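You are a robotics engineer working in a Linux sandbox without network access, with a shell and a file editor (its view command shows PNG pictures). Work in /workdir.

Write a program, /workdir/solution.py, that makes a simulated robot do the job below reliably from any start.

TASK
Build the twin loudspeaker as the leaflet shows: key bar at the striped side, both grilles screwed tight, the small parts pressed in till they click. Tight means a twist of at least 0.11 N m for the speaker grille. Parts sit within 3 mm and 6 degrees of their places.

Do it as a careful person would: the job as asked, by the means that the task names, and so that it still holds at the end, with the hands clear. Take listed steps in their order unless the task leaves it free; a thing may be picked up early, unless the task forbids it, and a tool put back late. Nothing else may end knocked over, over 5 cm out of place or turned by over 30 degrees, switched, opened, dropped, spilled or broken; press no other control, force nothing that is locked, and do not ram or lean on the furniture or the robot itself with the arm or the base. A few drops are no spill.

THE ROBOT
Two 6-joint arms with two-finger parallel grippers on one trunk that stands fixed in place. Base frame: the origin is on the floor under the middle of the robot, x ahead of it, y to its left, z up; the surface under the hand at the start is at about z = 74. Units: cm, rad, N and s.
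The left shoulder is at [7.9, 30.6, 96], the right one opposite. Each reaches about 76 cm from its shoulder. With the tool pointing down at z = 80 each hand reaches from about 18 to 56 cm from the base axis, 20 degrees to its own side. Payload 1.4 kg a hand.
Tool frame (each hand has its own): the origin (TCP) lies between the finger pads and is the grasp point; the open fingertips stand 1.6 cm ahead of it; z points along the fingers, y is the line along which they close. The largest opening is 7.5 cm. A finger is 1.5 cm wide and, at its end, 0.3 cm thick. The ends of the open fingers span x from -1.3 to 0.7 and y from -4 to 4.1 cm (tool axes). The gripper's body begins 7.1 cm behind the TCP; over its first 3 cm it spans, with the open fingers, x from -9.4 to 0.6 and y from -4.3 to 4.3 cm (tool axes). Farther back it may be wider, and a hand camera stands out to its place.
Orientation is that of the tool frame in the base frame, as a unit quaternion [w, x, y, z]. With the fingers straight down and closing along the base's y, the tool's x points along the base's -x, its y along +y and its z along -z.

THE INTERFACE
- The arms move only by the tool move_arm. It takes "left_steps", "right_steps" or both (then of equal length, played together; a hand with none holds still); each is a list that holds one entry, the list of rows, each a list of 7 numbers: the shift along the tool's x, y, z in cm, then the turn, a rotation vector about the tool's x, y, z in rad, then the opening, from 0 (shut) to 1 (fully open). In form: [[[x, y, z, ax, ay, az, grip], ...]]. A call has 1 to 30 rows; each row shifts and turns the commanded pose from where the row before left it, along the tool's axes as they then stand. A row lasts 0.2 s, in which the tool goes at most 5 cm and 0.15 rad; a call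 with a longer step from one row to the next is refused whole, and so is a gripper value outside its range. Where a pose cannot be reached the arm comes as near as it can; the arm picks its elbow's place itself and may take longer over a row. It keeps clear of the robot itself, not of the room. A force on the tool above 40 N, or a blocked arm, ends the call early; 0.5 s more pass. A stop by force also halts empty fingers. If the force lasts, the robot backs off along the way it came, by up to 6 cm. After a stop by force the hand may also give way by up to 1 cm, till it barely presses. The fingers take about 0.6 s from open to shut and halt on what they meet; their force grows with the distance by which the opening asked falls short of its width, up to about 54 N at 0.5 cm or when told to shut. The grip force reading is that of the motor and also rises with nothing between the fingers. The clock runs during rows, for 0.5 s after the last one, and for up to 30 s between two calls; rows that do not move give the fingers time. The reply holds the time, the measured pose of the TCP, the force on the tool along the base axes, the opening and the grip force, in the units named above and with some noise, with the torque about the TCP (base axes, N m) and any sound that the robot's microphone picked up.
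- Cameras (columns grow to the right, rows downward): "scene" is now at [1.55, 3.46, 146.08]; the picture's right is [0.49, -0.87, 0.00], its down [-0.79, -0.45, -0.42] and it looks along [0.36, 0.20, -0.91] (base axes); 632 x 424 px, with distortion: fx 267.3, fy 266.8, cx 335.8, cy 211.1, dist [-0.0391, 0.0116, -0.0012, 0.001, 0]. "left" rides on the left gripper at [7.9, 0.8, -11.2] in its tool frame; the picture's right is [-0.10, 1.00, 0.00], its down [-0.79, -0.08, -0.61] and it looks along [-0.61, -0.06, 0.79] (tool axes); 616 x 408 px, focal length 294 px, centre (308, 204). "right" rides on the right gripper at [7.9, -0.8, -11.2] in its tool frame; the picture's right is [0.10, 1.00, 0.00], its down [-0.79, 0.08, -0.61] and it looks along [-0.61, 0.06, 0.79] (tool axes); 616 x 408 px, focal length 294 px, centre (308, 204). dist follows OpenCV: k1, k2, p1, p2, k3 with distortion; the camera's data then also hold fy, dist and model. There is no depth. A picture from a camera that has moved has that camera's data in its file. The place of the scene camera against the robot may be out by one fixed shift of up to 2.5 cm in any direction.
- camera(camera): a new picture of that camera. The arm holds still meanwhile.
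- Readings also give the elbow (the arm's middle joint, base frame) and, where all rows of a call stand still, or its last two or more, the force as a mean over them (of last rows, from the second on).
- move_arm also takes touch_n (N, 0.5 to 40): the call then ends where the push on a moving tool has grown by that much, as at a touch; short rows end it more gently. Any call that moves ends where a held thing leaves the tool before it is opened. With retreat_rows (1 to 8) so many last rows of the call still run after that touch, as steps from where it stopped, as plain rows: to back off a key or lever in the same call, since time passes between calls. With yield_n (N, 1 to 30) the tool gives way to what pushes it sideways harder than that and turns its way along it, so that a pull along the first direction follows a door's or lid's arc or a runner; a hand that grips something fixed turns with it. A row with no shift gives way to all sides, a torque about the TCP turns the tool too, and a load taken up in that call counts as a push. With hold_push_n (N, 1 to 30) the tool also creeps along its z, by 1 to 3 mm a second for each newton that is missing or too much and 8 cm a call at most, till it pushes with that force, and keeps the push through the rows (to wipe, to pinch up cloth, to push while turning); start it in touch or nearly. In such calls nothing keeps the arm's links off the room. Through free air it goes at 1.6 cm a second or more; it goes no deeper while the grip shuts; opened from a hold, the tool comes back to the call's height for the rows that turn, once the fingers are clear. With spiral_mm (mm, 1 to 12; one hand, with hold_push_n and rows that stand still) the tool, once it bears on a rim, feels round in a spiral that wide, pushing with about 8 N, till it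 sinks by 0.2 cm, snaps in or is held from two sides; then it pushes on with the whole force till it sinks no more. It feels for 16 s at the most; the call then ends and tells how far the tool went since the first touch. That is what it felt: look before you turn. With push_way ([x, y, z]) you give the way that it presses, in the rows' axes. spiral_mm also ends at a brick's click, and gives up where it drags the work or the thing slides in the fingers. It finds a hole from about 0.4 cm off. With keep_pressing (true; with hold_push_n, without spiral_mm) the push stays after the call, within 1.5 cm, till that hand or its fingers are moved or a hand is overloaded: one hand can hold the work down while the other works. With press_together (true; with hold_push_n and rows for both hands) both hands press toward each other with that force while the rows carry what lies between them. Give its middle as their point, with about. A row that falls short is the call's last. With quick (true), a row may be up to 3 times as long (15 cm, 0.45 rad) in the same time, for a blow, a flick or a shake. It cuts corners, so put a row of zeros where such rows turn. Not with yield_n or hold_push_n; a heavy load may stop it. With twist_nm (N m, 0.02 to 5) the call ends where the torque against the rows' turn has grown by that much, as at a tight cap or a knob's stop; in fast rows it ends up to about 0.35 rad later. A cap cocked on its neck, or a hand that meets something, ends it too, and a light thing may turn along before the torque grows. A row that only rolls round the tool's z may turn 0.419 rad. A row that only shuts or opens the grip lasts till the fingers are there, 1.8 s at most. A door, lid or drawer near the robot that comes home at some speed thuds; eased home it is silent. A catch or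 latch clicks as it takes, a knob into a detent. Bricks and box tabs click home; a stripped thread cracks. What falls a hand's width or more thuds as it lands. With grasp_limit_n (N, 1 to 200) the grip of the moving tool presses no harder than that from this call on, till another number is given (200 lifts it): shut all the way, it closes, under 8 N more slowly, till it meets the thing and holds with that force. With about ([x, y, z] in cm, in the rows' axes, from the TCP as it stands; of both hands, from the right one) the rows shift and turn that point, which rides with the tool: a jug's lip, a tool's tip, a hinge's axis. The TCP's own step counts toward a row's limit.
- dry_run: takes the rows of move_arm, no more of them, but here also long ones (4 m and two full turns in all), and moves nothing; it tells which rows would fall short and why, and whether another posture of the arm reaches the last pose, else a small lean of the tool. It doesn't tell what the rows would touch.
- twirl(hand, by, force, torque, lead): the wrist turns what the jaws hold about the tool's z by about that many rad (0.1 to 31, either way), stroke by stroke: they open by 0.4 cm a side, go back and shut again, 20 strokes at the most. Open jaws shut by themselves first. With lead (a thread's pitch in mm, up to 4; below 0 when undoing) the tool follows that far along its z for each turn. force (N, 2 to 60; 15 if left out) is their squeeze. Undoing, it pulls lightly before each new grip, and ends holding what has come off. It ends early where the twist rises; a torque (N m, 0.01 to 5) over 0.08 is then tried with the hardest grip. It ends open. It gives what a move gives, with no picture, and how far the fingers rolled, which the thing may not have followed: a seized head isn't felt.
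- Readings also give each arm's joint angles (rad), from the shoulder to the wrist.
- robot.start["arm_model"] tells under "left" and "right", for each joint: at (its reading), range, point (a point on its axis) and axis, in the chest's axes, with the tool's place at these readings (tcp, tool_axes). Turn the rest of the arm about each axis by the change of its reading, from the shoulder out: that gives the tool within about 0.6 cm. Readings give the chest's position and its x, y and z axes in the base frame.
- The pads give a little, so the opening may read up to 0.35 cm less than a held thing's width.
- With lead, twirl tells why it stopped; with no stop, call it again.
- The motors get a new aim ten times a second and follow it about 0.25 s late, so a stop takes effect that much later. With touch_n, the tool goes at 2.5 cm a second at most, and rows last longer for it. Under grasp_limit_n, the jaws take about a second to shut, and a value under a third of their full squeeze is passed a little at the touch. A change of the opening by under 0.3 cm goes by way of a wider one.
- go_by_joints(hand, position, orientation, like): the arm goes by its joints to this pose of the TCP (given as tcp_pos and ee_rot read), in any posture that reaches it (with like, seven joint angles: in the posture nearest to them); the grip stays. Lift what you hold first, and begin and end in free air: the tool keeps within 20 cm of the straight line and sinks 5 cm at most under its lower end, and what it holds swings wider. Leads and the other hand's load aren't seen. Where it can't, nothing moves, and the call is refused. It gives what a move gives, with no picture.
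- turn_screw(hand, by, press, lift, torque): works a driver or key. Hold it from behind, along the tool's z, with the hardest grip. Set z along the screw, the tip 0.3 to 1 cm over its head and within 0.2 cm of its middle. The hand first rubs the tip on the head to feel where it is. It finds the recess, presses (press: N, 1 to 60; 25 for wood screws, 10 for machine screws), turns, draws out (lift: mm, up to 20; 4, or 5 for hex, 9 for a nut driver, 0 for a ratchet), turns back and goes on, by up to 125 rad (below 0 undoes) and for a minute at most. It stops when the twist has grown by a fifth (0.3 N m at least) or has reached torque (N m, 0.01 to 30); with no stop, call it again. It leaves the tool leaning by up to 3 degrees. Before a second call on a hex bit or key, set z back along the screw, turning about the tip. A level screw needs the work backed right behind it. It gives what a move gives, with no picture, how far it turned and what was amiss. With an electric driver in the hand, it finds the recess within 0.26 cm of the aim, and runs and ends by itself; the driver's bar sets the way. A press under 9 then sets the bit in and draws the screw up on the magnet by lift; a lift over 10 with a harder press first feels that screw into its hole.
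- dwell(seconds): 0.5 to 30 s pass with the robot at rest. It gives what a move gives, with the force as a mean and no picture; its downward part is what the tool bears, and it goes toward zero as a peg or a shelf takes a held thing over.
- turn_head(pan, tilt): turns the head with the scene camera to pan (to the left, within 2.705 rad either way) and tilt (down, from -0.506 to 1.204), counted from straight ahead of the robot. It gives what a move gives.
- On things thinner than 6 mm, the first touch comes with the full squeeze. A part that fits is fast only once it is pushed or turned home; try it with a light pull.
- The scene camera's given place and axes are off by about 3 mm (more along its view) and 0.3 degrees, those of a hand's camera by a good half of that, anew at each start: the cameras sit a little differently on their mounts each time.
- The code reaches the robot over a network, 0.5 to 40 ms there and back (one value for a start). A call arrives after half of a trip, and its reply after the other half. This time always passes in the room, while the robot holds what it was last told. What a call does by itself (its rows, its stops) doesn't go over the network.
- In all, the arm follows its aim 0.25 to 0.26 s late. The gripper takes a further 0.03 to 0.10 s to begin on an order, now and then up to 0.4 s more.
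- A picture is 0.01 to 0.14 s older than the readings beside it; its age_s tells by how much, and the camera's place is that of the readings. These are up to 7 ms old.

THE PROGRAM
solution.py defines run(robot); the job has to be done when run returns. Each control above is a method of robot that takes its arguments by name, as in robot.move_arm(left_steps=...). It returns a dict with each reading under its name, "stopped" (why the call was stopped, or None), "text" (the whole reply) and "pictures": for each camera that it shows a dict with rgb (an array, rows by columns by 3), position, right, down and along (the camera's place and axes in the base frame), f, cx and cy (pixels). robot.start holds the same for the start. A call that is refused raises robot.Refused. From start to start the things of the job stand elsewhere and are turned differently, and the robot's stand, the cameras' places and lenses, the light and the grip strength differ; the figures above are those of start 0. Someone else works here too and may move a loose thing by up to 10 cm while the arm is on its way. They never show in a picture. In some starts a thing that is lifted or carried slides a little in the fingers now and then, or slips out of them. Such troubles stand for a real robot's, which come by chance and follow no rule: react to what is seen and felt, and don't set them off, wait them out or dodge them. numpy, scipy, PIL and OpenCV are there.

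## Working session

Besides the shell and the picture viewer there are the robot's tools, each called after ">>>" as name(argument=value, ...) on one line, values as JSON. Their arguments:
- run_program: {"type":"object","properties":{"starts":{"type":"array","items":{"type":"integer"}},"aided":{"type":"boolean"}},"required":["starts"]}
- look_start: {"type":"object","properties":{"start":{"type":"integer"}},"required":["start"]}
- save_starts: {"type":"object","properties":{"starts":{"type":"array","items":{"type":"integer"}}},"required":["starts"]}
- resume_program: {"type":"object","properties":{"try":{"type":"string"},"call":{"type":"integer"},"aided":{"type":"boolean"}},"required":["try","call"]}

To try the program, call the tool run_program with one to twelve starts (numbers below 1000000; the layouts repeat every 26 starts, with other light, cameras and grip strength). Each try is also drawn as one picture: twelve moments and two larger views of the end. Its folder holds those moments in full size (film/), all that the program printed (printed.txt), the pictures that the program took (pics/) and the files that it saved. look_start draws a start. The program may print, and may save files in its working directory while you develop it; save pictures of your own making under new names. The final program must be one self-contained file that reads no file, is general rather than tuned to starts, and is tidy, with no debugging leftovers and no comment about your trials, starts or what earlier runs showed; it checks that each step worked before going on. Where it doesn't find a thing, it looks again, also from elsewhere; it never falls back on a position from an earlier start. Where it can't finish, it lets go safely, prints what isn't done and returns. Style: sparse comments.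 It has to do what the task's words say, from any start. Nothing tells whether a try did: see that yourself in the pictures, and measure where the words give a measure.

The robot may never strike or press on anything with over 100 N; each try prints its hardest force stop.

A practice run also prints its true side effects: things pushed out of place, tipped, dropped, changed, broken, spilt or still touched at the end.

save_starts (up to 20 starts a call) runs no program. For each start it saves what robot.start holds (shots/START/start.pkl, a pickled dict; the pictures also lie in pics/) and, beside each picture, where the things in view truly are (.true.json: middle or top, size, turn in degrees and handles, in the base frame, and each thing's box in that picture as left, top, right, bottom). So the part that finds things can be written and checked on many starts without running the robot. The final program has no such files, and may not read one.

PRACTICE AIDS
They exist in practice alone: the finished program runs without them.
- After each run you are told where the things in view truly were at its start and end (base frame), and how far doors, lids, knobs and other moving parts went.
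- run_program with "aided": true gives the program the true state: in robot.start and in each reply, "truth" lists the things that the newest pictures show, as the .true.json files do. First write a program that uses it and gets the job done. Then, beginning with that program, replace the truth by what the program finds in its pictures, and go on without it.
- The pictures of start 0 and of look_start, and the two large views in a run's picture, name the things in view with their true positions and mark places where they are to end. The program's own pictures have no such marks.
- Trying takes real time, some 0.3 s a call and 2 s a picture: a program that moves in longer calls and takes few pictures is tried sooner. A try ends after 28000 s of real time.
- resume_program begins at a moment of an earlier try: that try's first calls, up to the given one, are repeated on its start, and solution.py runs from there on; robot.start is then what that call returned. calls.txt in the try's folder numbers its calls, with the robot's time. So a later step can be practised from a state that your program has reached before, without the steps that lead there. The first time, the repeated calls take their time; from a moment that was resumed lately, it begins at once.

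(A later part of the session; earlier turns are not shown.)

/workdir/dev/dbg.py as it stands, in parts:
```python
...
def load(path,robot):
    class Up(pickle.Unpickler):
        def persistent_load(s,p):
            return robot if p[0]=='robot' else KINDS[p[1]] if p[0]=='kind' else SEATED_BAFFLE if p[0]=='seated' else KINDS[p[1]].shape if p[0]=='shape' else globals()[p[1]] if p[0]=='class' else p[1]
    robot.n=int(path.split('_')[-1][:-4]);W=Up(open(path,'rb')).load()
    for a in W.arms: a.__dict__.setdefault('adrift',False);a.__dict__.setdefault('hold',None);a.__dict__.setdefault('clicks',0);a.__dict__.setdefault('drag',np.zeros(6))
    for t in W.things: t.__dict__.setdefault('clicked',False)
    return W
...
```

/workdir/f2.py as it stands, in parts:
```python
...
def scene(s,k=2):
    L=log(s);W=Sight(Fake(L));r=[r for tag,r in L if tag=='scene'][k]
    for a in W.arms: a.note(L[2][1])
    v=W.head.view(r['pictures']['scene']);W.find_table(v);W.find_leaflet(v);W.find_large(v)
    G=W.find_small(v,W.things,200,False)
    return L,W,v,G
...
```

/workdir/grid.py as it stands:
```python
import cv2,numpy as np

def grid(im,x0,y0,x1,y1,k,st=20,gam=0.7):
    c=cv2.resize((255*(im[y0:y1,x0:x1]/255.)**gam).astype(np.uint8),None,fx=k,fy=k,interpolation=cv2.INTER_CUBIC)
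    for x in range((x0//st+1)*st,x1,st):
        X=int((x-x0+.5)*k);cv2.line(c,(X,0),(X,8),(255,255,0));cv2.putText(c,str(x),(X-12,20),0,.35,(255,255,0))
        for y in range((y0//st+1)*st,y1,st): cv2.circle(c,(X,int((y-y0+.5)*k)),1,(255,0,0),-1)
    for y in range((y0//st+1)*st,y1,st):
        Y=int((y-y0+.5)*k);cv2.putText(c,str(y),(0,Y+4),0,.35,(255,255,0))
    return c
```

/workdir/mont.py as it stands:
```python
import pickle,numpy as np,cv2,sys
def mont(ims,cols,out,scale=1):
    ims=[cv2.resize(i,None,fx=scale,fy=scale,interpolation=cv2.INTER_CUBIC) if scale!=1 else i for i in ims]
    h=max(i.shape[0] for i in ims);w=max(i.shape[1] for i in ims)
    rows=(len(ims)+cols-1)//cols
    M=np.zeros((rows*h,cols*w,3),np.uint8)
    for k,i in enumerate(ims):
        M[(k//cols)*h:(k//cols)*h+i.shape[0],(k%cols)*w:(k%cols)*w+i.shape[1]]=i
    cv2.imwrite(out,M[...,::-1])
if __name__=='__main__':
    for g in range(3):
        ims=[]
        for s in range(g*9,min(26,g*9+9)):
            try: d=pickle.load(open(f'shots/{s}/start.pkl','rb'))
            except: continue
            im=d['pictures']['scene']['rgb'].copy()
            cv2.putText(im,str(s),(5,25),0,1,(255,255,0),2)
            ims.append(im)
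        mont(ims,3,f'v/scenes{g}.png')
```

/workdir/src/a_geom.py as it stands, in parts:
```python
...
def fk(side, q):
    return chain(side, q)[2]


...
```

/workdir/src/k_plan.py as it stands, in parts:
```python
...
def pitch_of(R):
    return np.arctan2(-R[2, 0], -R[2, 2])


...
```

```bash
cd /workdir; grep -v "^search" runs/029_start2/printed.txt | cut -c1-260 | head -120; grep -n "^search" runs/029_start2/printed.txt | head -12
```

```text
fit knob at 62.3, -6.4 right pitch 33 cost 1.5 short 0.0
  grip miss [ 0.13 -0.25  0.1 ]  width 1.96 of 2.1 21.6 971
   hosts [match 0.80 of 165, match 0.89 of 287] [0, 1]   held match 0.73 of 54 10 [1.07 0.01 2.46] [ 0.69  1.6  23.68] 975
   hosts [match 0.78 of 168, match 0.87 of 293] [1, 3]   held match 0.69 of 52 7 [1.1  0.02 2.41] [ 0.7   0.52 23.25] 980
   hosts [match 0.79 of 163, match 0.88 of 293] [0, 2]   SLID match 0.66 of 52   held match 0.80 of 53 6 [1.44 0.02 1.89] [-1.29  2.12 23.33] 984
  aligned [ 0.38  0.13 10.45] [-0.74  0.96  0.04] 987
  lowered [1.42 2.39 8.58] [-0.39  0.72  0.17] to 0.6999999999999995 988
   hosts [match 0.81 of 142, match 0.87 of 278] [5, 2]   held match 0.71 of 53 3 [1.46 0.02 1.88] [-0.48  0.74 23.16] 989
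  blocked [1.81 2.22 9.66] [-0.64  0.52  0.08] 989
   hosts [match 0.80 of 169, match 0.86 of 286] [4, 2]   held match 0.73 of 52 1 [1.45 0.02 1.87] [-0.86  0.92 23.16] 993
   hosts [match 0.81 of 159, match 0.86 of 287] [2, 0]   held match 0.75 of 53 1 [1.47 0.02 1.85] [-0.8   0.74 23.31] 995
  aligned [-0.18  0.18 10.5 ] [-0.96  0.46  0.23] 995
  lowered [1.35 1.29 9.09] [-0.84  0.13  0.15] to 0.6999999999999995 996
   hosts [match 0.78 of 154, match 0.86 of 278] [4, 3]   held match 0.71 of 53 2 [1.49 0.02 1.84] [-0.92  0.55 23.25] 997
  blocked [1.17 1.6  9.68] [-1.03  0.25  0.13] 997
   hosts [match 0.79 of 164, match 0.88 of 286] [1, 1]   held match 0.78 of 53 1 [1.5  0.02 1.81] [-1.16  1.12 22.95] 1007
  aligned [-1.34 -0.96 11.05] [-1.38  0.76 -0.15] 1007
  lowered [0.73 0.86 8.88] [-1.04  0.42 -0.18] to 0.6999999999999995 1008
   hosts [match 0.78 of 153, match 0.86 of 277] [4, 3]   held match 0.73 of 53 2 [1.52 0.02 1.8 ] [-0.94  0.67 22.93] 1009
  blocked [0.83 1.26 9.84] [-1.08  0.37 -0.15] 1009
   hosts [match 0.77 of 168, match 0.87 of 278] [11, 4]   held match 0.73 of 53 1 [1.53 0.02 1.77] [-0.98  0.66 22.92] 1011
  aligned [ 0.52  0.75 10.6 ] [-1.11  0.35 -0.12] 1011
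  lowered [1.67 1.92 8.82] [-0.97  0.23 -0.09] to 0.6999999999999995 1012
   hosts [match 0.82 of 126, match 0.87 of 278] [10, 2]   held match 0.71 of 53 2 [1.52 0.02 1.78] [-0.72  0.2  22.96] 1013
  blocked [2.32 2.74 9.97] [-0.77 -0.04 -0.16] 1013
   hosts [match 0.78 of 164, match 0.87 of 286] [1, 3]   held match 0.74 of 53 2 [1.49 0.02 1.8 ] [-1.44  0.93 22.9 ] 1023
  aligned [-1.22 -1.41 10.92] [-1.61  0.53 -0.18] 1023
  lowered [0.22 0.32 9.37] [-1.28  0.24 -0.16] to 0.6999999999999995 1024
   hosts [match 0.79 of 155, match 0.86 of 282] [4, 2]   held match 0.79 of 53 2 [1.51 0.02 1.81] [-1.29  0.85 22.91] 1025
  blocked [0.41 0.56 9.95] [-1.45  0.48 -0.2 ] 1025
   hosts [match 0.79 of 159, match 0.87 of 282] [0, 1]   held match 0.70 of 53 0 [1.52 0.02 1.79] [-1.14  0.6  22.92] 1028
  aligned [ 1.23  1.4  10.7 ] [-1.26  0.26 -0.19] 1028
  lowered [1.98 2.46 9.22] [-1.07  0.12 -0.15] to 0.6999999999999995 1029
   hosts [match 0.77 of 155, match 0.86 of 274] [3, 3]   held match 0.69 of 53 1 [1.5  0.02 1.81] [-0.98  0.32 22.94] 1030
  blocked [2.24 2.63 9.7 ] [-1.05  0.03 -0.19] 1030
Trying again: the knob doesn't go in.
Traceback (most recent call last):
  File "solution.py", line 2263, in insert
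    self.enter(arm, place, seat, local)
    ~~~~~~~~~~^^^^^^^^^^^^^^^^^^^^^^^^^
  File "solution.py", line 2259, in enter
    raise Trouble("the %s doesn't go in" % thing.name)
<run_path>.Trouble: the knob doesn't go in
 1031
   held match 0.70 of 53 2 [1.49 0.02 1.79] [ 0.23 -0.54  1.03] 1035
  set down [-0.26  0.28  1.63] [ 0.06 -0.06 -0.1 ]
fit knob at 38.7, -15.6 right pitch 10 cost 0.3 short 0.0
  grip miss [ 0.79 -0.35 -0.12]  width 1.96 of 2.1 22.4 1061
   hosts [match 0.74 of 239, match 0.93 of 286] [0, 2]   held match 0.90 of 46 1 [ 0.35 -0.    2.67] [ 0.19  0.03 23.04] 1065
   hosts [match 0.73 of 221, match 0.93 of 266] [1, 2]   held match 0.85 of 47 0 [ 0.35 -0.02  2.67] [-0.36  0.02 22.95] 1073
  aligned [ 0.34 -0.5  11.63] [-0.39 -0.14 -0.13] 1073
  lowered [-0.56  0.23  0.8 ] [-0.48  0.44 -0.04] to 0.6999999999999995 1074
  down [0.19 0.06 0.49] [-0.43  0.39 -0.11] 1075
  bore 6 [ 0.07  0.06 -0.42] [-0.4  0.4  6.5] 1076
  #1077 move_arm heard: snap
  bore 12 [-0.32 -0.88 -2.79] [-4.2 -3.3 10.8] 1077
   hosts [match 0.73 of 236, match 0.92 of 258] [0, 2]  seated? [match 0.89 of 69, match 0.88 of 69] [0, 2] [array([-0.6, -0.3,  1.7,  0.8, -0.7, -0. ]), array([-0.8, -0.6,  1.9,  0.4, -0.3,  0. ])] 1082
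== state knob after call 1082 real 523 s, cpu 32
fit yellow at 35.0, -8.5 right pitch 10 cost 0.2 short 0.1
  grip miss [ 0.7  -0.05  0.12]  width 1.27 of 1.4 23.5 1090
   hosts [match 0.79 of 298, match 0.92 of 268] [0, 2]   held match 0.73 of 40 6 [ 0.29 -0.    2.48] [-1.42  1.41 12.77] 1094
   hosts [match 0.76 of 287, match 0.91 of 239] [1, 2]   held match 0.81 of 40 1 [0.28 0.   2.48] [-0.03  0.06 12.3 ] 1099
  aligned [-0.49 -0.17 10.21] [-0.07 -0.05 -0.46] 1099
  lowered [ 0.21 -0.21  1.78] [-0.25  0.08 -0.52] to 0.6999999999999995 1100
  bore 3 [ 0.03 -0.45 -0.32] [1.8 2.4 4.6] 1101
   hosts [match 0.77 of 299, match 0.90 of 230] [1, 0]  seated? [match 0.65 of 52, match 0.62 of 52] [2, 0] [array([ 2.2,  0.6, -0.2, -1.6, -5. , -0. ]), array([-0.1, -0.2,  1.9,  0.3, -0.7, -0. ])] 1106
  pressed 2 [0.9  0.52 2.1 ] [1.1 0.5 2.4] 1110
  #1112 move_arm heard: snap
  pressed 7 [ 0.8   0.2  -0.36] [-3.6 -2.9  6.7] 1112
   hosts [match 0.77 of 301, match 0.90 of 238] [1, 0]  seated? [match 0.69 of 53, match 0.67 of 53] [1, 1] [array([-1.6, -1.6,  3.4,  0.1,  0.2,  0. ]), array([-1. , -1.1,  2.4,  0. , -0.1, -0. ])] 1115
== state yellow after call 1115 real 584 s, cpu 35
fit white at 60.8, -39.1 right pitch 26 cost 0.8 short 0.2
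  grip miss [0.53 0.34 0.27]  width 1.3 of 1.4 18.2 1123
   hosts [match 0.86 of 272, match 0.89 of 234] [0, 0]   held match 0.55 of 50 4 [ 0.88 -0.01  2.18] [-0.89  2.43 61.26] 1127
   hosts [match 0.84 of 274, match 0.88 of 207] [2, 0]   held match 0.62 of 49 2 [ 0.9  -0.01  2.13] [-0.41 -0.16 62.48] 1135
  aligned [ 0.   -0.44 10.12] [-0.3  -0.43  1.22] 1135
  lowered [0.79 1.12 6.36] [-0.04 -0.46  1.27] to 0.6999999999999995 1136
   hosts [match 0.82 of 262, match 0.87 of 199] [2, 1]   held match 0.53 of 50 3 [ 0.94 -0.01  2.04] [ 0.24 -1.62 62.52] 1137
  blocked [0.47 0.92 7.69] [ 0.94 -1.31  1.22] 1137
   hosts [match 0.82 of 273, match 0.88 of 207] [1, 0]   held match 0.61 of 50 1 [ 0.96 -0.01  2.02] [ 0.11 -1.92 62.34] 1147
  aligned [-0.03 -0.11  9.8 ] [ 0.99 -1.62  1.05] 1147
  lowered [0.27 0.43 7.35] [ 1.12 -1.7   1.06] to 0.6999999999999995 1148
   hosts [match 0.83 of 262, match 0.87 of 203] [2, 1]   held match 0.54 of 50 7 [ 1.   -0.01  1.93] [ 0.19 -2.61 62.31] 1149
  blocked [0.18 0.25 8.47] [ 1.38 -2.14  1.01] 1149
   hosts [match 0.83 of 272, match 0.86 of 206] [1, 0]   held match 0.62 of 51 0 [ 1.01 -0.01  1.91] [ 0.17 -2.49 61.98] 1159
   hosts [match 0.83 of 267, match 0.88 of 206] [1, 0]   held match 0.62 of 51 0 [ 1.01 -0.01  1.91] [ 0.12 -2.83 61.31] 1168
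  aligned [-0.82 -1.08 10.21] [ 1.66 -2.43 -0.11] 1176
  lowered [-0.43 -0.76  7.83] [ 1.75 -2.51 -0.12] to 0.6999999999999995 1177
   hosts [match 0.82 of 255, match 0.86 of 194] [1, 0]   held match 0.49 of 50 1 [ 1.02 -0.01  1.89] [ 0.59 -3.68 61.18] 1178
  blocked [-0.37 -0.37  8.55] [ 2.23 -2.83 -0.16] 1178
   hosts [match 0.82 of 268, match 0.87 of 215] [1, 0]   SLID match 0.35 of 50   held match 0.66 of 52 5 [ 1.37 -0.01  1.54] [-2.77  5.93 61.53] 1188
   hosts [match 0.81 of 254, match 0.87 of 215] [1, 0]   SLID match 0.44 of 52   held match 0.57 of 45 5 [ 1.58 -0.01  2.04] [ 2.16 -7.04 62.  ] 1197
  aligned [ 0.4   0.79 10.61] [ 3.27 -3.29  0.93] 1205
  lowered [1.17 2.   4.4 ] [ 3.25 -3.29  0.95] to 0.6999999999999995 1206
  bore 3 [0.94 1.85 3.88] [0.4 0.3 4. ] 1207
   hosts [match 0.84 of 269, match 0.90 of 203] [1, 1]  seated? [match 0.69 of 70, match 0.33 of 39] [10, 2] [array([ 1.1, -0.1, 13.5, -5.7,  2.9,  0. ]), array([ 0.5,  0.7, -0.9, -1. ,  0.4,  0. ])] 1212
   hosts [match 0.72 of 201, match 0.85 of 191] [1, 6]  seated? [match 0.77 of 54, match 0.36 of 51] [14, 8] [array([ 3.6,  7.7, 11.7, -2.5, -0.5, -0. ]), array([ 1.3, -0.5,  3.1,  1.4,  2. ,  0. ])] 1214
   hosts [match 0.81 of 367, match 0.88 of 190] [6, 2]  seated? [match 0.84 of 55, match 0.37 of 36] [14, 4] [array([ 6.8,  5.8, 10.9, -0.8,  1.6,  0. ]), array([-0.2,  0.2, -3.3,  0.5,  0.1,  0. ])] 1216
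Looking for the white again.
Traceback (most recent call last):
  File "solution.py", line 2276, in insert
    self.check_seated(arm, thing, seat, local, 0.6 * seat.depth)
    ~~~~~~~~~~~~~~~~~^^^^^^^^^^^^^^^^^^^^^^^^^^^^^^^^^^^^^^^^^^^
  File "solution.py", line 2301, in check_seated
    raise Lost(thing)
<run_path>.Lost: white at 34.2, 6.1
 1216
  #1354 move_arm stopped in row 6 (left hand): the force on the tool passed its limit at 40 N (the readings are from after the stop); the commanded pose is now the measured one
  #1356 move_arm stopped in row 4 (left hand): the force on the tool passed its limit at 40 N (the readings are from after the stop); the commanded pose is now the measured one
Trying again: the white is nowhere to be seen.
Traceback (most recent call last):
  File "solution.py", line 2570, in fit
    arm, place, local = self.fetch(seat)
                        ~~~~~~~~~~^^^^^^
  File "solution.py", line 2556, in fetch
    raise Trouble("the %s is nowhere to be seen" % seat.name)
<run_path>.Trouble: the white is nowhere to be seen
 1405
Trying again: the white is nowhere to be seen.
Traceback (most recent call last):
1:search ['knob'] doubt_surplus []
2:search ['knob'] survey [0]
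110:search ['white'] look [array([34.25,  6.12, 74.  ]), 28]
111:search ['white'] look [array([34.25,  6.12, 74.  ]), 34]
112:search ['white'] doubt_surplus []
113:search ['white'] survey [0]
114:search ['white'] survey [0.55]
115:search ['white'] survey [-0.55]
116:search ['white'] doubt_surplus []
117:search ['white'] look [array([ 32., -60.,  74.]), 28]
118:search ['white'] look [array([ 48., -60.,  74.]), 28]
119:search ['white'] look [array([ 64., -60.,  74.]), 28]
```

```bash
cd /workdir; cat zo.py; sed -n 96,189p src/d_parts.py; python zo.py 029_start2 975-997
```

```text
# zoomed crops around the fingertips: zo.py run n n ...
import sys,glob,cv2,numpy as np,pickle
from mont import mont
d=glob.glob('runs/'+sys.argv[1])[0];ns=[]
for a in sys.argv[2:]:
    if '-' in a:
        lo,hi=map(int,a.split('-'));ns+=[n for n in sorted(int(f[-8:-4]) for f in glob.glob(d+'/o*.jpg')) if lo<=n<=hi]
    else: ns.append(int(a))
ims=[]
for n in ns:
    raw=cv2.imdecode(pickle.load(open(d+'/v%04d.pkl'%n,'rb'))['rgb'],1)[:300][::-1,::-1]
    raw=(255*(raw/255.)**.75).astype(np.uint8);o=cv2.imread(d+'/o%04d.jpg'%n)[...,::-1]
    a=cv2.resize(raw[70:200,243:373],None,fx=2.4,fy=2.4,interpolation=cv2.INTER_CUBIC);b=cv2.resize(o[105:300,364:559],None,fx=1.6,fy=1.6,interpolation=cv2.INTER_CUBIC)
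    im=np.vstack([a,b]);cv2.putText(im,str(n),(5,20),0,.7,(255,255,0),2);ims.append(im)
mont(ims,6 if len(ims)>6 else len(ims),'v/a.png')
def pad_shape():
    return Shape(0.2).paint("foam").block(2.5, 1.2, 0.05, 1.95, ANY, 0.05).pen(0.5).uprights(0, 0, 2.5, 1.2, 0.1, 1.9)


def battery_shape():
    S = Shape(0.22).paint("blue").block(3.5, 1.86, 0, 1.8, BLUE, 0.55)
    return S.paint("white").box(0, 0, 0.82, 1.22, 1.7, 1.8).pen(1, BLUE).rect(0, 0, 0.82, 1.22, 1.8, hole=True)


def radio_shape():
    S = Shape(0.12).paint("black").box(0, 0, 0.15, 0.6, 0, 0.6).paint("red").box(0, 0, 0.92, 1.3, 0.6, 0.7)
    S.pen(1, ANY, RED, True).rect(0, 0, 0.92, 1.3, 0.62).pen(1, ANY, RED).rect(0, 0, 0.92, 1.3, 0.7)
    S.box(0, 0, 0.8, 1.12, 0.7, 1.35).pen(1, LIGHT, RED).rect(0, 0, 0.8, 1.12, 1.35)
    return S.paint("steel").box(0, 0, 0.61, 0.82, 1.35, 1.38).pen(1.5, RED).rect(0, 0, 0.61, 0.82, 1.38, hole=True)


def amplifier_shape():
    S = Shape(0.18).paint("green").box(0, 0, 3.3, 2.3, 0, 0.16)
    S.pen(1, LIGHT, GREEN).rect(0, 0, 3.3, 2.3, 0.16, 0.15).pen(1, ANY, GREEN, True).rect(0, 0, 3.3, 2.3, 0, 0.15)
    S.paint("steel").box(0.5, 0, 1.11, 1.11, 0.16, 1.35).pen(0.6, GREY).rect(0.5, 0, 1.11, 1.11, 0.16)
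    S.pen(0.6, LIGHT).rect(0.5, 0, 1.11, 1.11, 1.35)
    S.paint("black").box(*SOCKET, 0.44, 0.95, 0.16, 0.83).pen(1, LIGHT, GREY).rect(*SOCKET, 0.44, 0.95, 0.83)
    S.pen(1, DARK).rect(*SOCKET, 0.44, 0.95, 0.16).pen(1, LIGHT).rect(*SOCKET, 0.17, 0.63, 0.83, 0.02, hole=True)
    for s in (1, -1):
        S.pen(1.5, GREEN).ring(s * 2.7, s * 1.7, 0.21, 0.16, hole=True)
    for y in (-0.55, -1.52):
        S.drum(2.65, y, 0.36, 0.16, 1.3).pen(0.4, GREY).ring(2.65, y, 0.36, 1.3).flank(2.65, y, 0.36, 0.16, 0.36, 1.3)
    return S


def rack_shape():
    return Shape(0.3).paint("navy").block(10.05, 4.38, 0, 1.17, BLUE)


def leaflet_shape():
    S = Shape().paint("white").lump([(x, y, z) for y in (-21, 21) for x, z in ((0, 0), (15, 24.5), (18, 0))]).paint(None)
    for u in np.arange(12) / 12:
        S.box(9 + 7 * u, 0, 9 - 7 * u, 20.7, 25 * u, 25 * u + 2.1)
    return S


class Kind:
    """period is the turn about z that leaves the part as it was, 0 for a round one.
    A grip is a point between the pads, the way they close (None for any), the width, and how far out on the fingers."""

    def __init__(self, shape, count, period, grips=(), mass=0.01):
        self.shape, self.count, self.period, self.grips, self.mass = shape, count, period, grips, mass
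        self.hull = np.concatenate([P for P, _ in shape.lumps])
        self.size = np.ptp(self.hull, axis=0).max()
        bulk = [np.ptp(P, axis=0).prod() for P, _ in shape.lumps]
        self.centre = np.average([P.mean(0) for P, _ in shape.lumps], 0, bulk)
        self.radius = norm(self.hull - self.centre).max()
        self.skin = np.r_[self.hull, shape.E[::4, :3]] if self.size > 4.5 else self.hull
        self.paints = {colour for _, colour in shape.lumps}
        self.rests = [np.eye(3)]
        for turn, span in ((rx, 181), (ry, 181 if period else 0)):
            ways = [turn(a) for a in np.radians(np.arange(-2, span + 4, 2))]
            high = [((self.centre - self.hull) @ R[2]).max() for R in ways]
            self.rests += [ways[i] for i in range(8, len(ways) - 1) if high[i - 1] > high[i] <= high[i + 1]]

    def resting(self, x, y, R, floor=TABLE):
        """The pose with the centre over x, y and the lowest point on the floor."""
        return Pose(np.r_[[x, y] - (R @ self.centre)[:2], floor - (self.hull @ R[2]).min() * (R[2, 2] < 0.9999)], R)


def kinds():
    def round_kind(shape, count, z, width, out):
        return Kind(shape, count, 0, [((0, 0, z), None, width, out)])

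    walls = [((x, s * 5.67, 4.0), PI / 2, 0.25, 0.6) for s in (1, -1) for x in (0, -2, 2, -4, 4, -6, 6)]
    walls += [((s * 11.17, y, 3.7), 0, 0.25, 0.6) for s in (1, -1) for y in (0, -1.5, 1.5)]
    out = {
        "case": Kind(case_shape(), 1, 2 * PI, walls, 0.27),
        "rack": Kind(rack_shape(), 1, PI),
        "leaflet": Kind(leaflet_shape(), 1, 2 * PI),
        "baffle": Kind(baffle_shape(True), 1, 2 * PI, [((x, -3.8, 1.05), PI / 2, 2.4, 1.15) for x in (0, -1.5, 1.5, -3, 3)], 0.12),
        "pad": Kind(pad_shape(), 2, PI, [((0, 0, 1.5), 0, 5.0, 1.0), ((0, 0, 1.3), PI / 2, 2.4, 0.8)]),
        "battery": Kind(battery_shape(), 1, PI, [((0, 0, 1.0), PI / 2, 3.7, 0.9)], 0.06),
        "amplifier": Kind(amplifier_shape(), 1, 2 * PI, [((0.5, 0, 0.9), way, 2.2, 1.1) for way in (PI / 2, 0)], 0.02),
        "radio": Kind(radio_shape(), 1, PI, [((0, 0, 1.1), PI / 2, 2.24, 1.25), ((0, 0, 1.1), 0, 1.6, 1.25)]),
        "rivet": round_kind(pin_shape("cream", ANY, 0.695, 1.355, 1.98, 0.14), 4, 1.65, 1.4, 1.2),
        "driver": round_kind(driver_shape(), 2, 2.8, 4.4, 1.33),
        "grille": round_kind(grille_shape(), 2, 0.65, 5.9, 1.2),
        "tube": round_kind(tube_shape(), 1, 3.1, 2.7, 1.2),
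        "tweeter": round_kind(tweeter_shape(), 1, 1.42, 2.7, 1.2),
        "knob": round_kind(pin_shape("silver", ANY, 1.06, 0.82, 2.15, 0.07), 1, 1.6, 2.1, 1.05),
    }
    for name, cue in (("yellow", YELLOW), ("white", ANY), ("red", RED)):
        out[name] = round_kind(pin_shape(name, cue, 0.69, 0.82, 1.55, 0.06), 1, 1.22, 1.4, 1.2)
    return out


KINDS = kinds()
SEATED_BAFFLE = baffle_shape(False)
```

View /workdir/v/a.png

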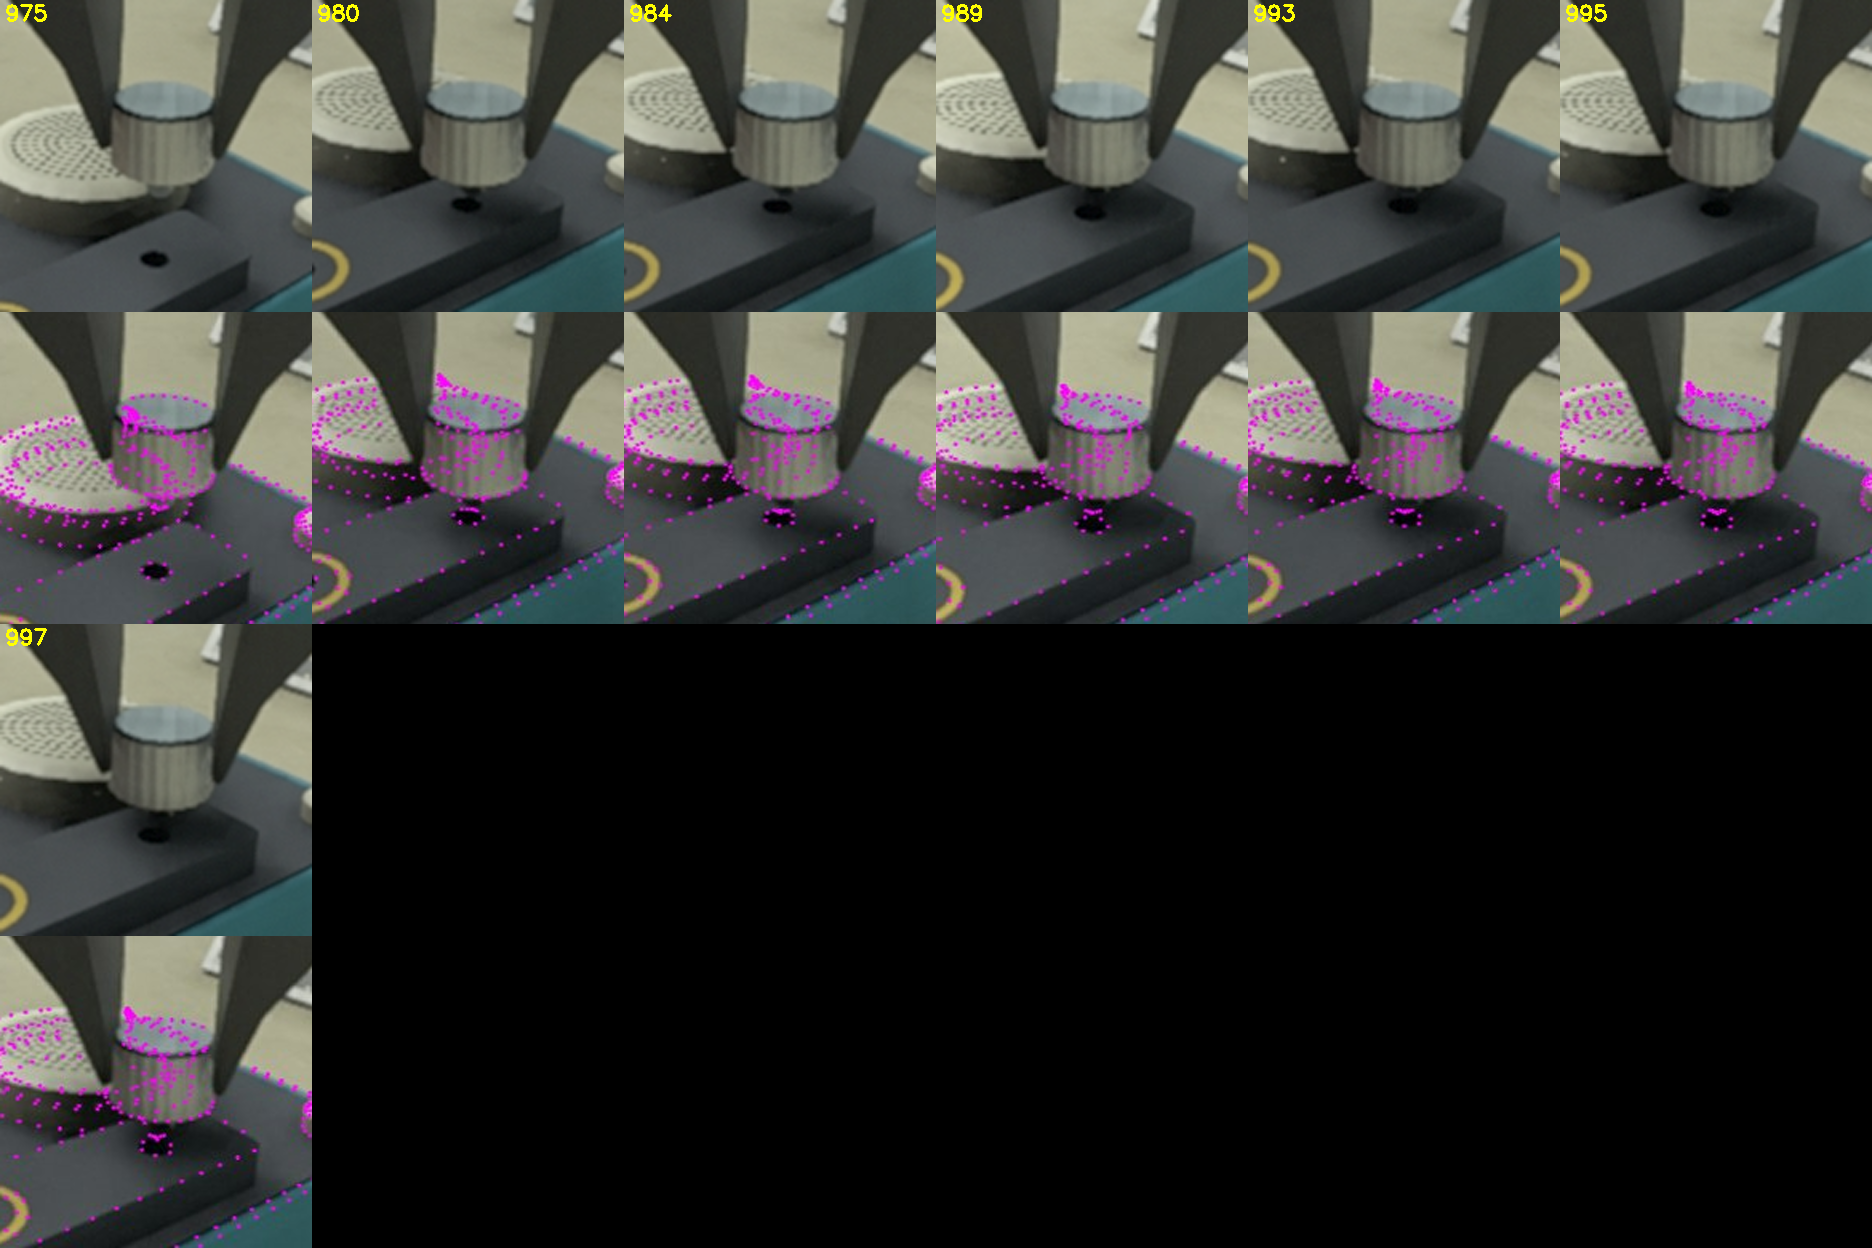

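```bash
cd /workdir; python zo.py 029_start2 1127 1135 1137 1149 1178 1188 1197 1212; sed -n 55,95p src/d_parts.py; python - <<'E'
import pickle,numpy as np
from lib import *
np.set_printoptions(precision=2,suppress=True,linewidth=170)
A=pickle.load(open('runs/029_start2/aims.pkl','rb'))
for n,side,ok,aim,q,b,f,t in A:
    if 1348<=n<=1362: print(n,side,ok,q,fk(side,q).p,np.degrees(pitch_of(fk(side,q).R)).round(),f,t)
E
grep -n "#135[46]" -B3 runs/029_start2/printed.txt | cut -c1-100; python - <<'E'
import json,glob
for t in json.load(open(glob.glob('/workdir/shots/2/pics/*scene.true.json')[0])):
    print(t) if isinstance(t,str) or any(k in t['name'] for k in('knob','white','tweeter','rivet')) else 0
E
```

```text
def pin_shape(paint, cue, r, z0, z1, bevel):
    """A round head on a stem with a ball end."""
    S = Shape(0.12).paint("dim").lump(np.r_[circle(0, 0, 0.25, 0), circle(0, 0, 0.25, z0)])
    S.paint("mirror" if paint == "silver" else paint).drum(0, 0, r - 0.015, z0, z1 - bevel)
    S.paint(paint).drum(0, 0, r - bevel, z1 - bevel, z1 - 0.5 * bevel)
    S.paint(None).drum(0, 0, 0.22, 0.2, z0).drum(0, 0, 0.14, 0.07, 0.2)
    if bevel > 0.1:
        S.pen(1, ANY, cue, rounded=1.55 * bevel).ring(0, 0, r, z1).pen(0.4).ring(0, 0, r - bevel, z1)
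        S.pen(0.5, LIGHT, cue).ring(0, 0, r, z1 - bevel)
    else:
        S.pen(1.5, ANY if paint == "silver" else LIGHT, cue).ring(0, 0, r - 0.3 * bevel, z1 - 0.3 * bevel)
    weight = 0.5 if paint == "silver" else 1
    S.pen(weight, ANY, cue, True, 0.03).ring(0, 0, r, z0).pen(weight, cue).flank(0, 0, r, z0, r, z1 - 0.13)
    return S.flank(0, 0, 0.25, 0.2, 0.25, z0).pen(2 * weight, ANY, cue, True, 0.24).ring(0, 0, 0.25, 0)


def tube_shape():
    S = Shape(0.16).paint("orange").drum(0, 0, 0.98, 0, 2.8).turned(1.35, 2.8, 3.4, ORANGE, rounded=0.12)
    S.pen(1, ORANGE).flank(0, 0, 0.98, 0.1, 0.98, 2.8).pen(1, ANY, ORANGE, True).ring(0, 0, 0.98, 0)
    return S.pen(1, LIGHT).ring(0, 0, 0.825, 3.4, hole=True)


def tweeter_shape():
    S = Shape(0.16).paint("steel").drum(0, 0, 0.98, 0, 1.11).turned(1.35, 1.11, 1.73, ANY, ANY, 0.13)
    S.pen(0.5).flank(0, 0, 0.98, 0.1, 0.98, 1.11).pen(0.5, under=True).ring(0, 0, 0.98, 0)
    S.paint("black").lump(np.r_[circle(0, 0, 0.78, 1.73), circle(0, 0, 0.45, 2.07), [(0, 0, 2.2)]])
    return S.paint(None).drum(0, 0, 0.6, 1.73, 1.98).pen(1.5, LIGHT).ring(0, 0, 0.79, 1.73, hole=True)


def driver_shape():
    S = Shape(0.22).paint("steel").drum(0, 0, 1.28, 0, 1.02).pen(0.5).flank(0, 0, 1.28, 0, 1.28, 1.02).ring(0, 0, 1.28, 0)
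    S.paint("black").lump(np.r_[circle(0, 0, 1.3, 1.02), circle(0, 0, 2.06, 2.31)]).turned(2.2, 2.31, 3, DARK)
    S.paint(None).drum(0, 0, 1.28, 1.02, 2.31).drum(0, 0, 1.65, 1.7, 2.31)
    return S.flank(0, 0, 1.3, 1.02, 2.06, 2.31).pen(1, ANY, DARK, True).ring(0, 0, 1.28, 1.02)


def grille_shape():
    return Shape().paint("cream").turned(2.95, 0, 1.0, ANY).drum(0, 0, 2.5, 1.0, 1.12)


1348 left True [0.42 0.72 1.33 0.99 1.69 1.54] [47.04  8.91 85.33] 7.0 [-3.9  1.8 -1.7] [-0.06 -0.04 -0.07]
1350 left True [ 0.16  0.97  1.05  1.2   0.91 -1.84] [51.96 15.62 82.39] 38.0 [ 1.9 -0.3  1.3] [ 0.03  0.05 -0.01]
1352 left True [ 0.56  1.18  0.51  1.28  1.64 -0.77] [52.51  5.6  85.01] 4.0 [-12.6   8.3  -3.9] [-0.76 -0.99 -0.07]
1354 left False [ 0.56  1.24  0.5   1.23  1.65 -0.77] [53.29  5.23 82.61] 5.0 [ 4.8 -2.9 -3.3] [ 0.03 -0.08 -0.04]
1355 left 2 [ 0.56  1.23  0.51  1.22  1.64 -0.77] [53.42  5.3  82.84] 5.0 [-10.2   5.8  -0.6] [-0.06 -0.05  0.03]
1356 left False [ 0.5   1.24  0.5   1.23  1.65 -0.75] [54.53  8.05 82.56] 5.0 [-2.3  2.2 -1.2] [ 0.1   0.   -0.04]
1357 left True [ 0.51  1.13  0.57  1.27  1.65 -0.75] [53.51  8.51 86.14] 5.0 [11.  -5.5  1.4] [ 0.    0.08 -0.04]
1358 left 2 [ 0.5   1.12  0.55  1.27  1.65 -0.75] [53.88  8.43 87.01] 6.0 [ 5.2 -2.9  2.4] [-0.02  0.06  0.  ]
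1359 left True [-1.5  -0.2   1.6   1.4   1.57 -0.  ] [  7.78  53.62 107.82] 19.0 [2.4 3.9 4.3] [-0.06  0.06 -0.03]
1361 right True [ 0.52  0.97  1.06  0.78  0.98 -1.07] [49.79  1.96 82.54] 38.0 [-4.9 -1.5  1.5] [-0.08  0.05 -0.05]
150-search ['white'] look [array([ 48., -20.,  74.]), 28]
151-search ['white'] look [array([ 64., -20.,  74.]), 28]
152-search ['white'] look [array([64.,  0., 74.]), 28]
153:  #1354 move_arm stopped in row 6 (left hand): the force on the tool passed its limit at 40 N (t
154:  #1356 move_arm stopped in row 4 (left hand): the force on the tool passed its limit at 40 N (t
time_s
things
```

View /workdir/v/a.png

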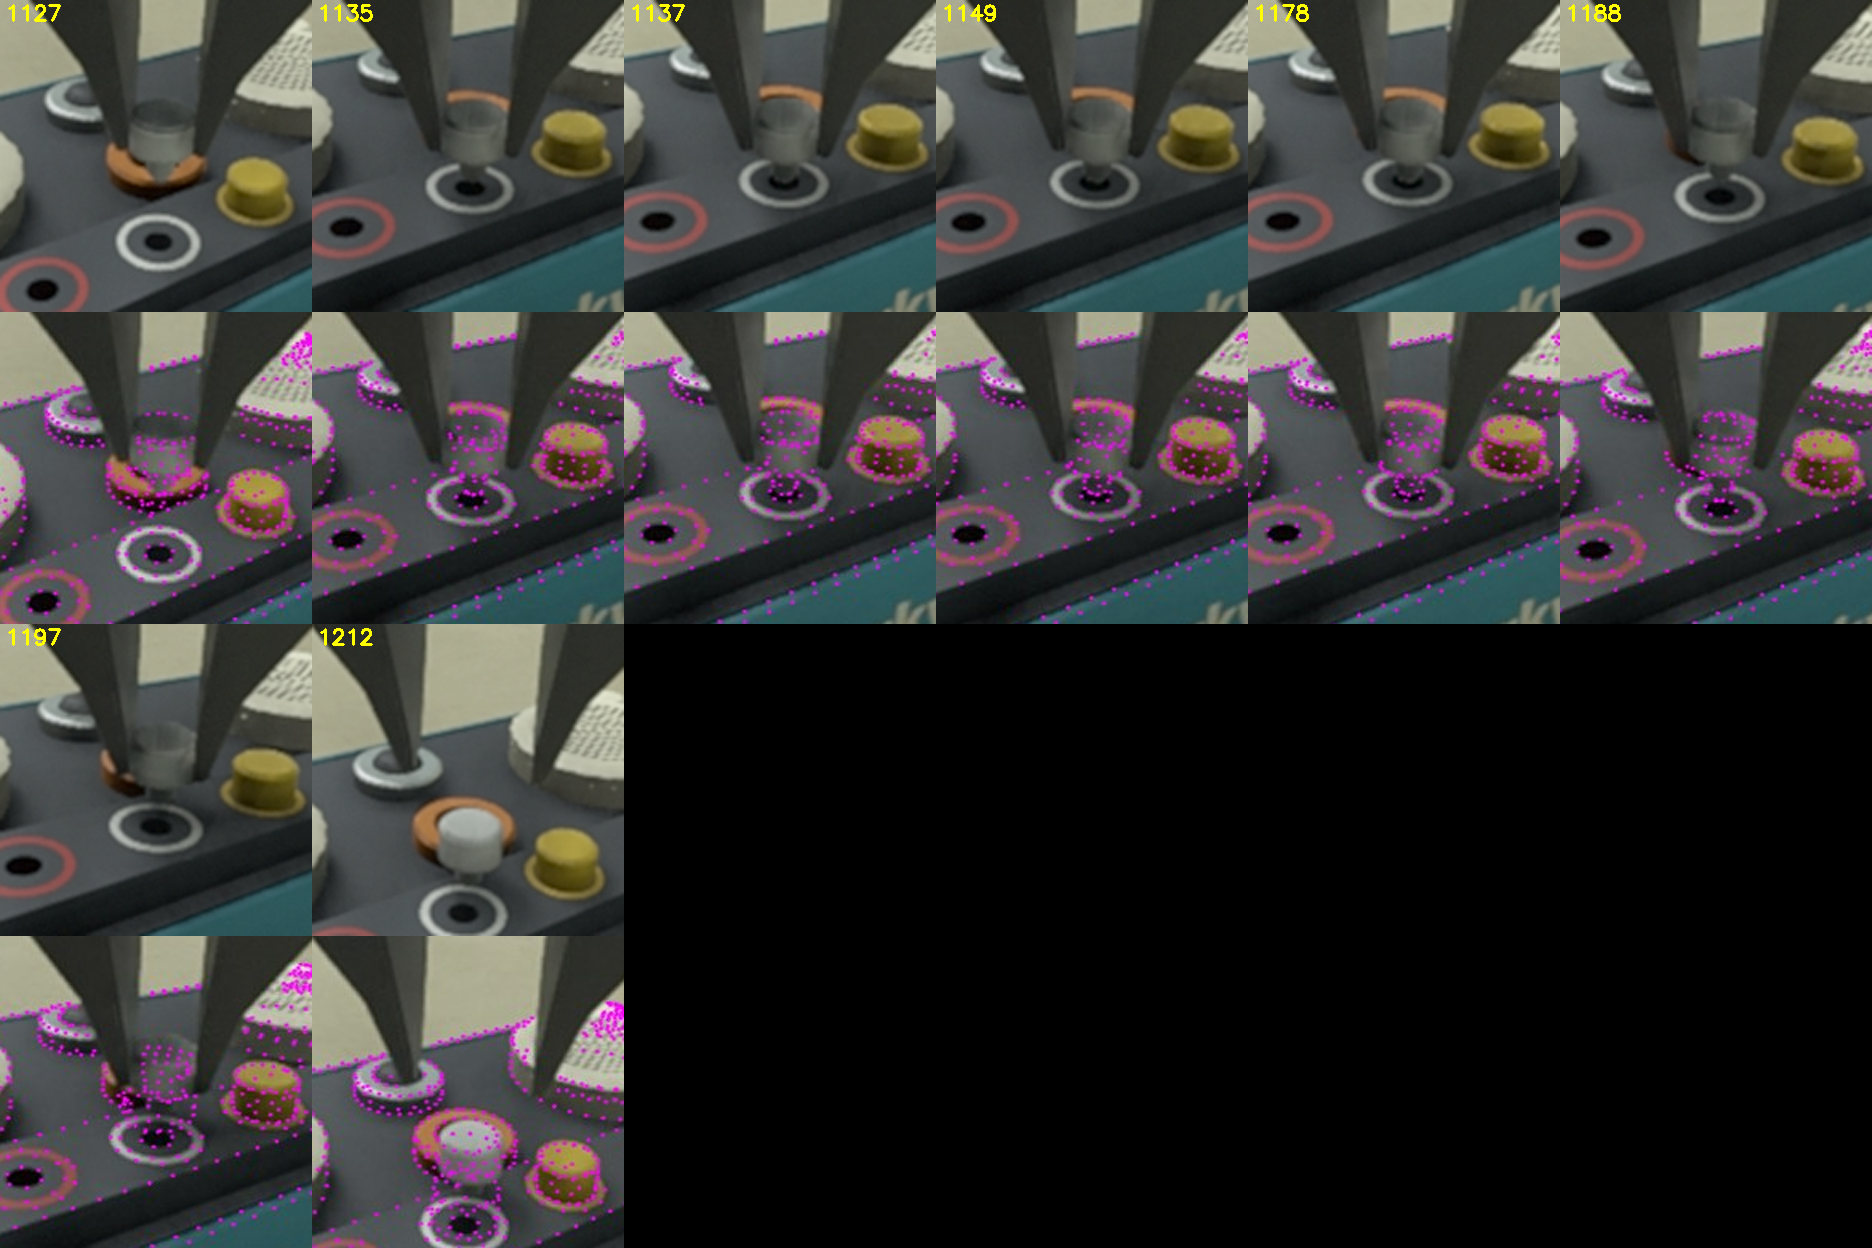

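```bash
cd /workdir; ls runs | tail -16; cat crops.py | head -30; sed -n '/^def track/,/^def seek/p' src/b_track.py
```

```text
016_start2
016_start3
016_start8
017_start2
018_start2
019_start2
020_start2
021_start2
022_start2
023_start2
024_start2
025_start2
026_start2
027_start2
028_start2
029_start2
# crops.py run x y [n]: close crops of a spot
from pin import *
def crops(run,x,y,n=6,r=2.6,z=75):
    c=[]
    for f in sorted(glob.glob('runs/%s/v*.pkl'%run)):
        d=pickle.load(open(f,'rb'));c.append((norm(d['cam'][0]-[x,y,z]),f))
    out=[]
    for dist,f in sorted(c):
        v=loadv(f);P=np.array([x,y,z]);u=v.project(P)
        if v.cam.inv(P)[2]<3 or not v.clear(u,8): continue
        h=r*v.f[0]/v.cam.inv(P)[2];k=150/h
        M=np.array([[k,0,150-k*u[0]],[0,k,150-k*u[1]]]);im=cv2.warpAffine(v.rgb,M,(300,300),flags=cv2.INTER_CUBIC)[::-1,::-1].copy()
        cv2.putText(im,'%s %s d%.0f'%(run[-2:],f[-8:-4],dist),(3,14),0,.5,(255,255,0),1);out.append(im)
        if len(out)>=n: break
    return out+[np.zeros((300,300,3),np.uint8)]*(n-len(out))
if __name__=='__main__':
    a=sys.argv[1:];ims=[]
    for i in range(0,len(a),3): ims+=crops(a[i],float(a[i+1]),float(a[i+2]),int(os.environ.get('N',3)))
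    mont(ims,6,'v/a.png')
def track(view, shape, start, info, others=(), reaches=(5, 3, 2, 1.5, 1.5), mean=None):
    """Refine a shape's pose in a view; info is the prior's information about mean."""
    pose, mean = start, mean or start
    H, match, total = np.zeros((6, 6)), 0.0, 0.0
    for reach in reaches:
        P, uv, n, w, cue = view.outline(shape, pose, others)
        if len(P) < 6:
            return Fit(pose, np.zeros((6, 6)), 0.0, 0)
        d, g = view.snap(uv, n, cue, reach)
        goal = ((uv + d[:, None] * n) * n).sum(1)
        sure = g * g / (g * g + 25)
        X = pose(P)
        dn = np.stack([((view.project(X + e * 0.01) - uv) * n).sum(1) * 100 for e in np.eye(3)], 1)
        J = np.c_[dn, np.cross(X - pose.p, dn)]
        scale = min(1.0, 60 / w.sum()) / 0.5 ** 2
        for width in (reach, 0.7 * reach, 0.5 * reach):
            r = goal - (view.project(pose(P)) * n).sum(1)
            k = scale * w * sure / (1 + (r / max(width, 0.6)) ** 2) ** 2
            H = J.T @ (J * k[:, None])
            pose = pose.nudged(np.linalg.solve(H + info, J.T @ (k * r) + info @ mean.minus(pose)))
        r = goal - (view.project(pose(P)) * n).sum(1)
        total = w.sum()
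        match = (w * g * g / (g * g + 4) * np.exp(-(r / 0.9) ** 2)).sum() / total
    return Fit(pose, H, match, total)


def seek(view, shape, start, info, reach, others=(), turns=(0.0,), reaches=(5, 4, 3, 2, 1.5, 1.5), tries=3):
```

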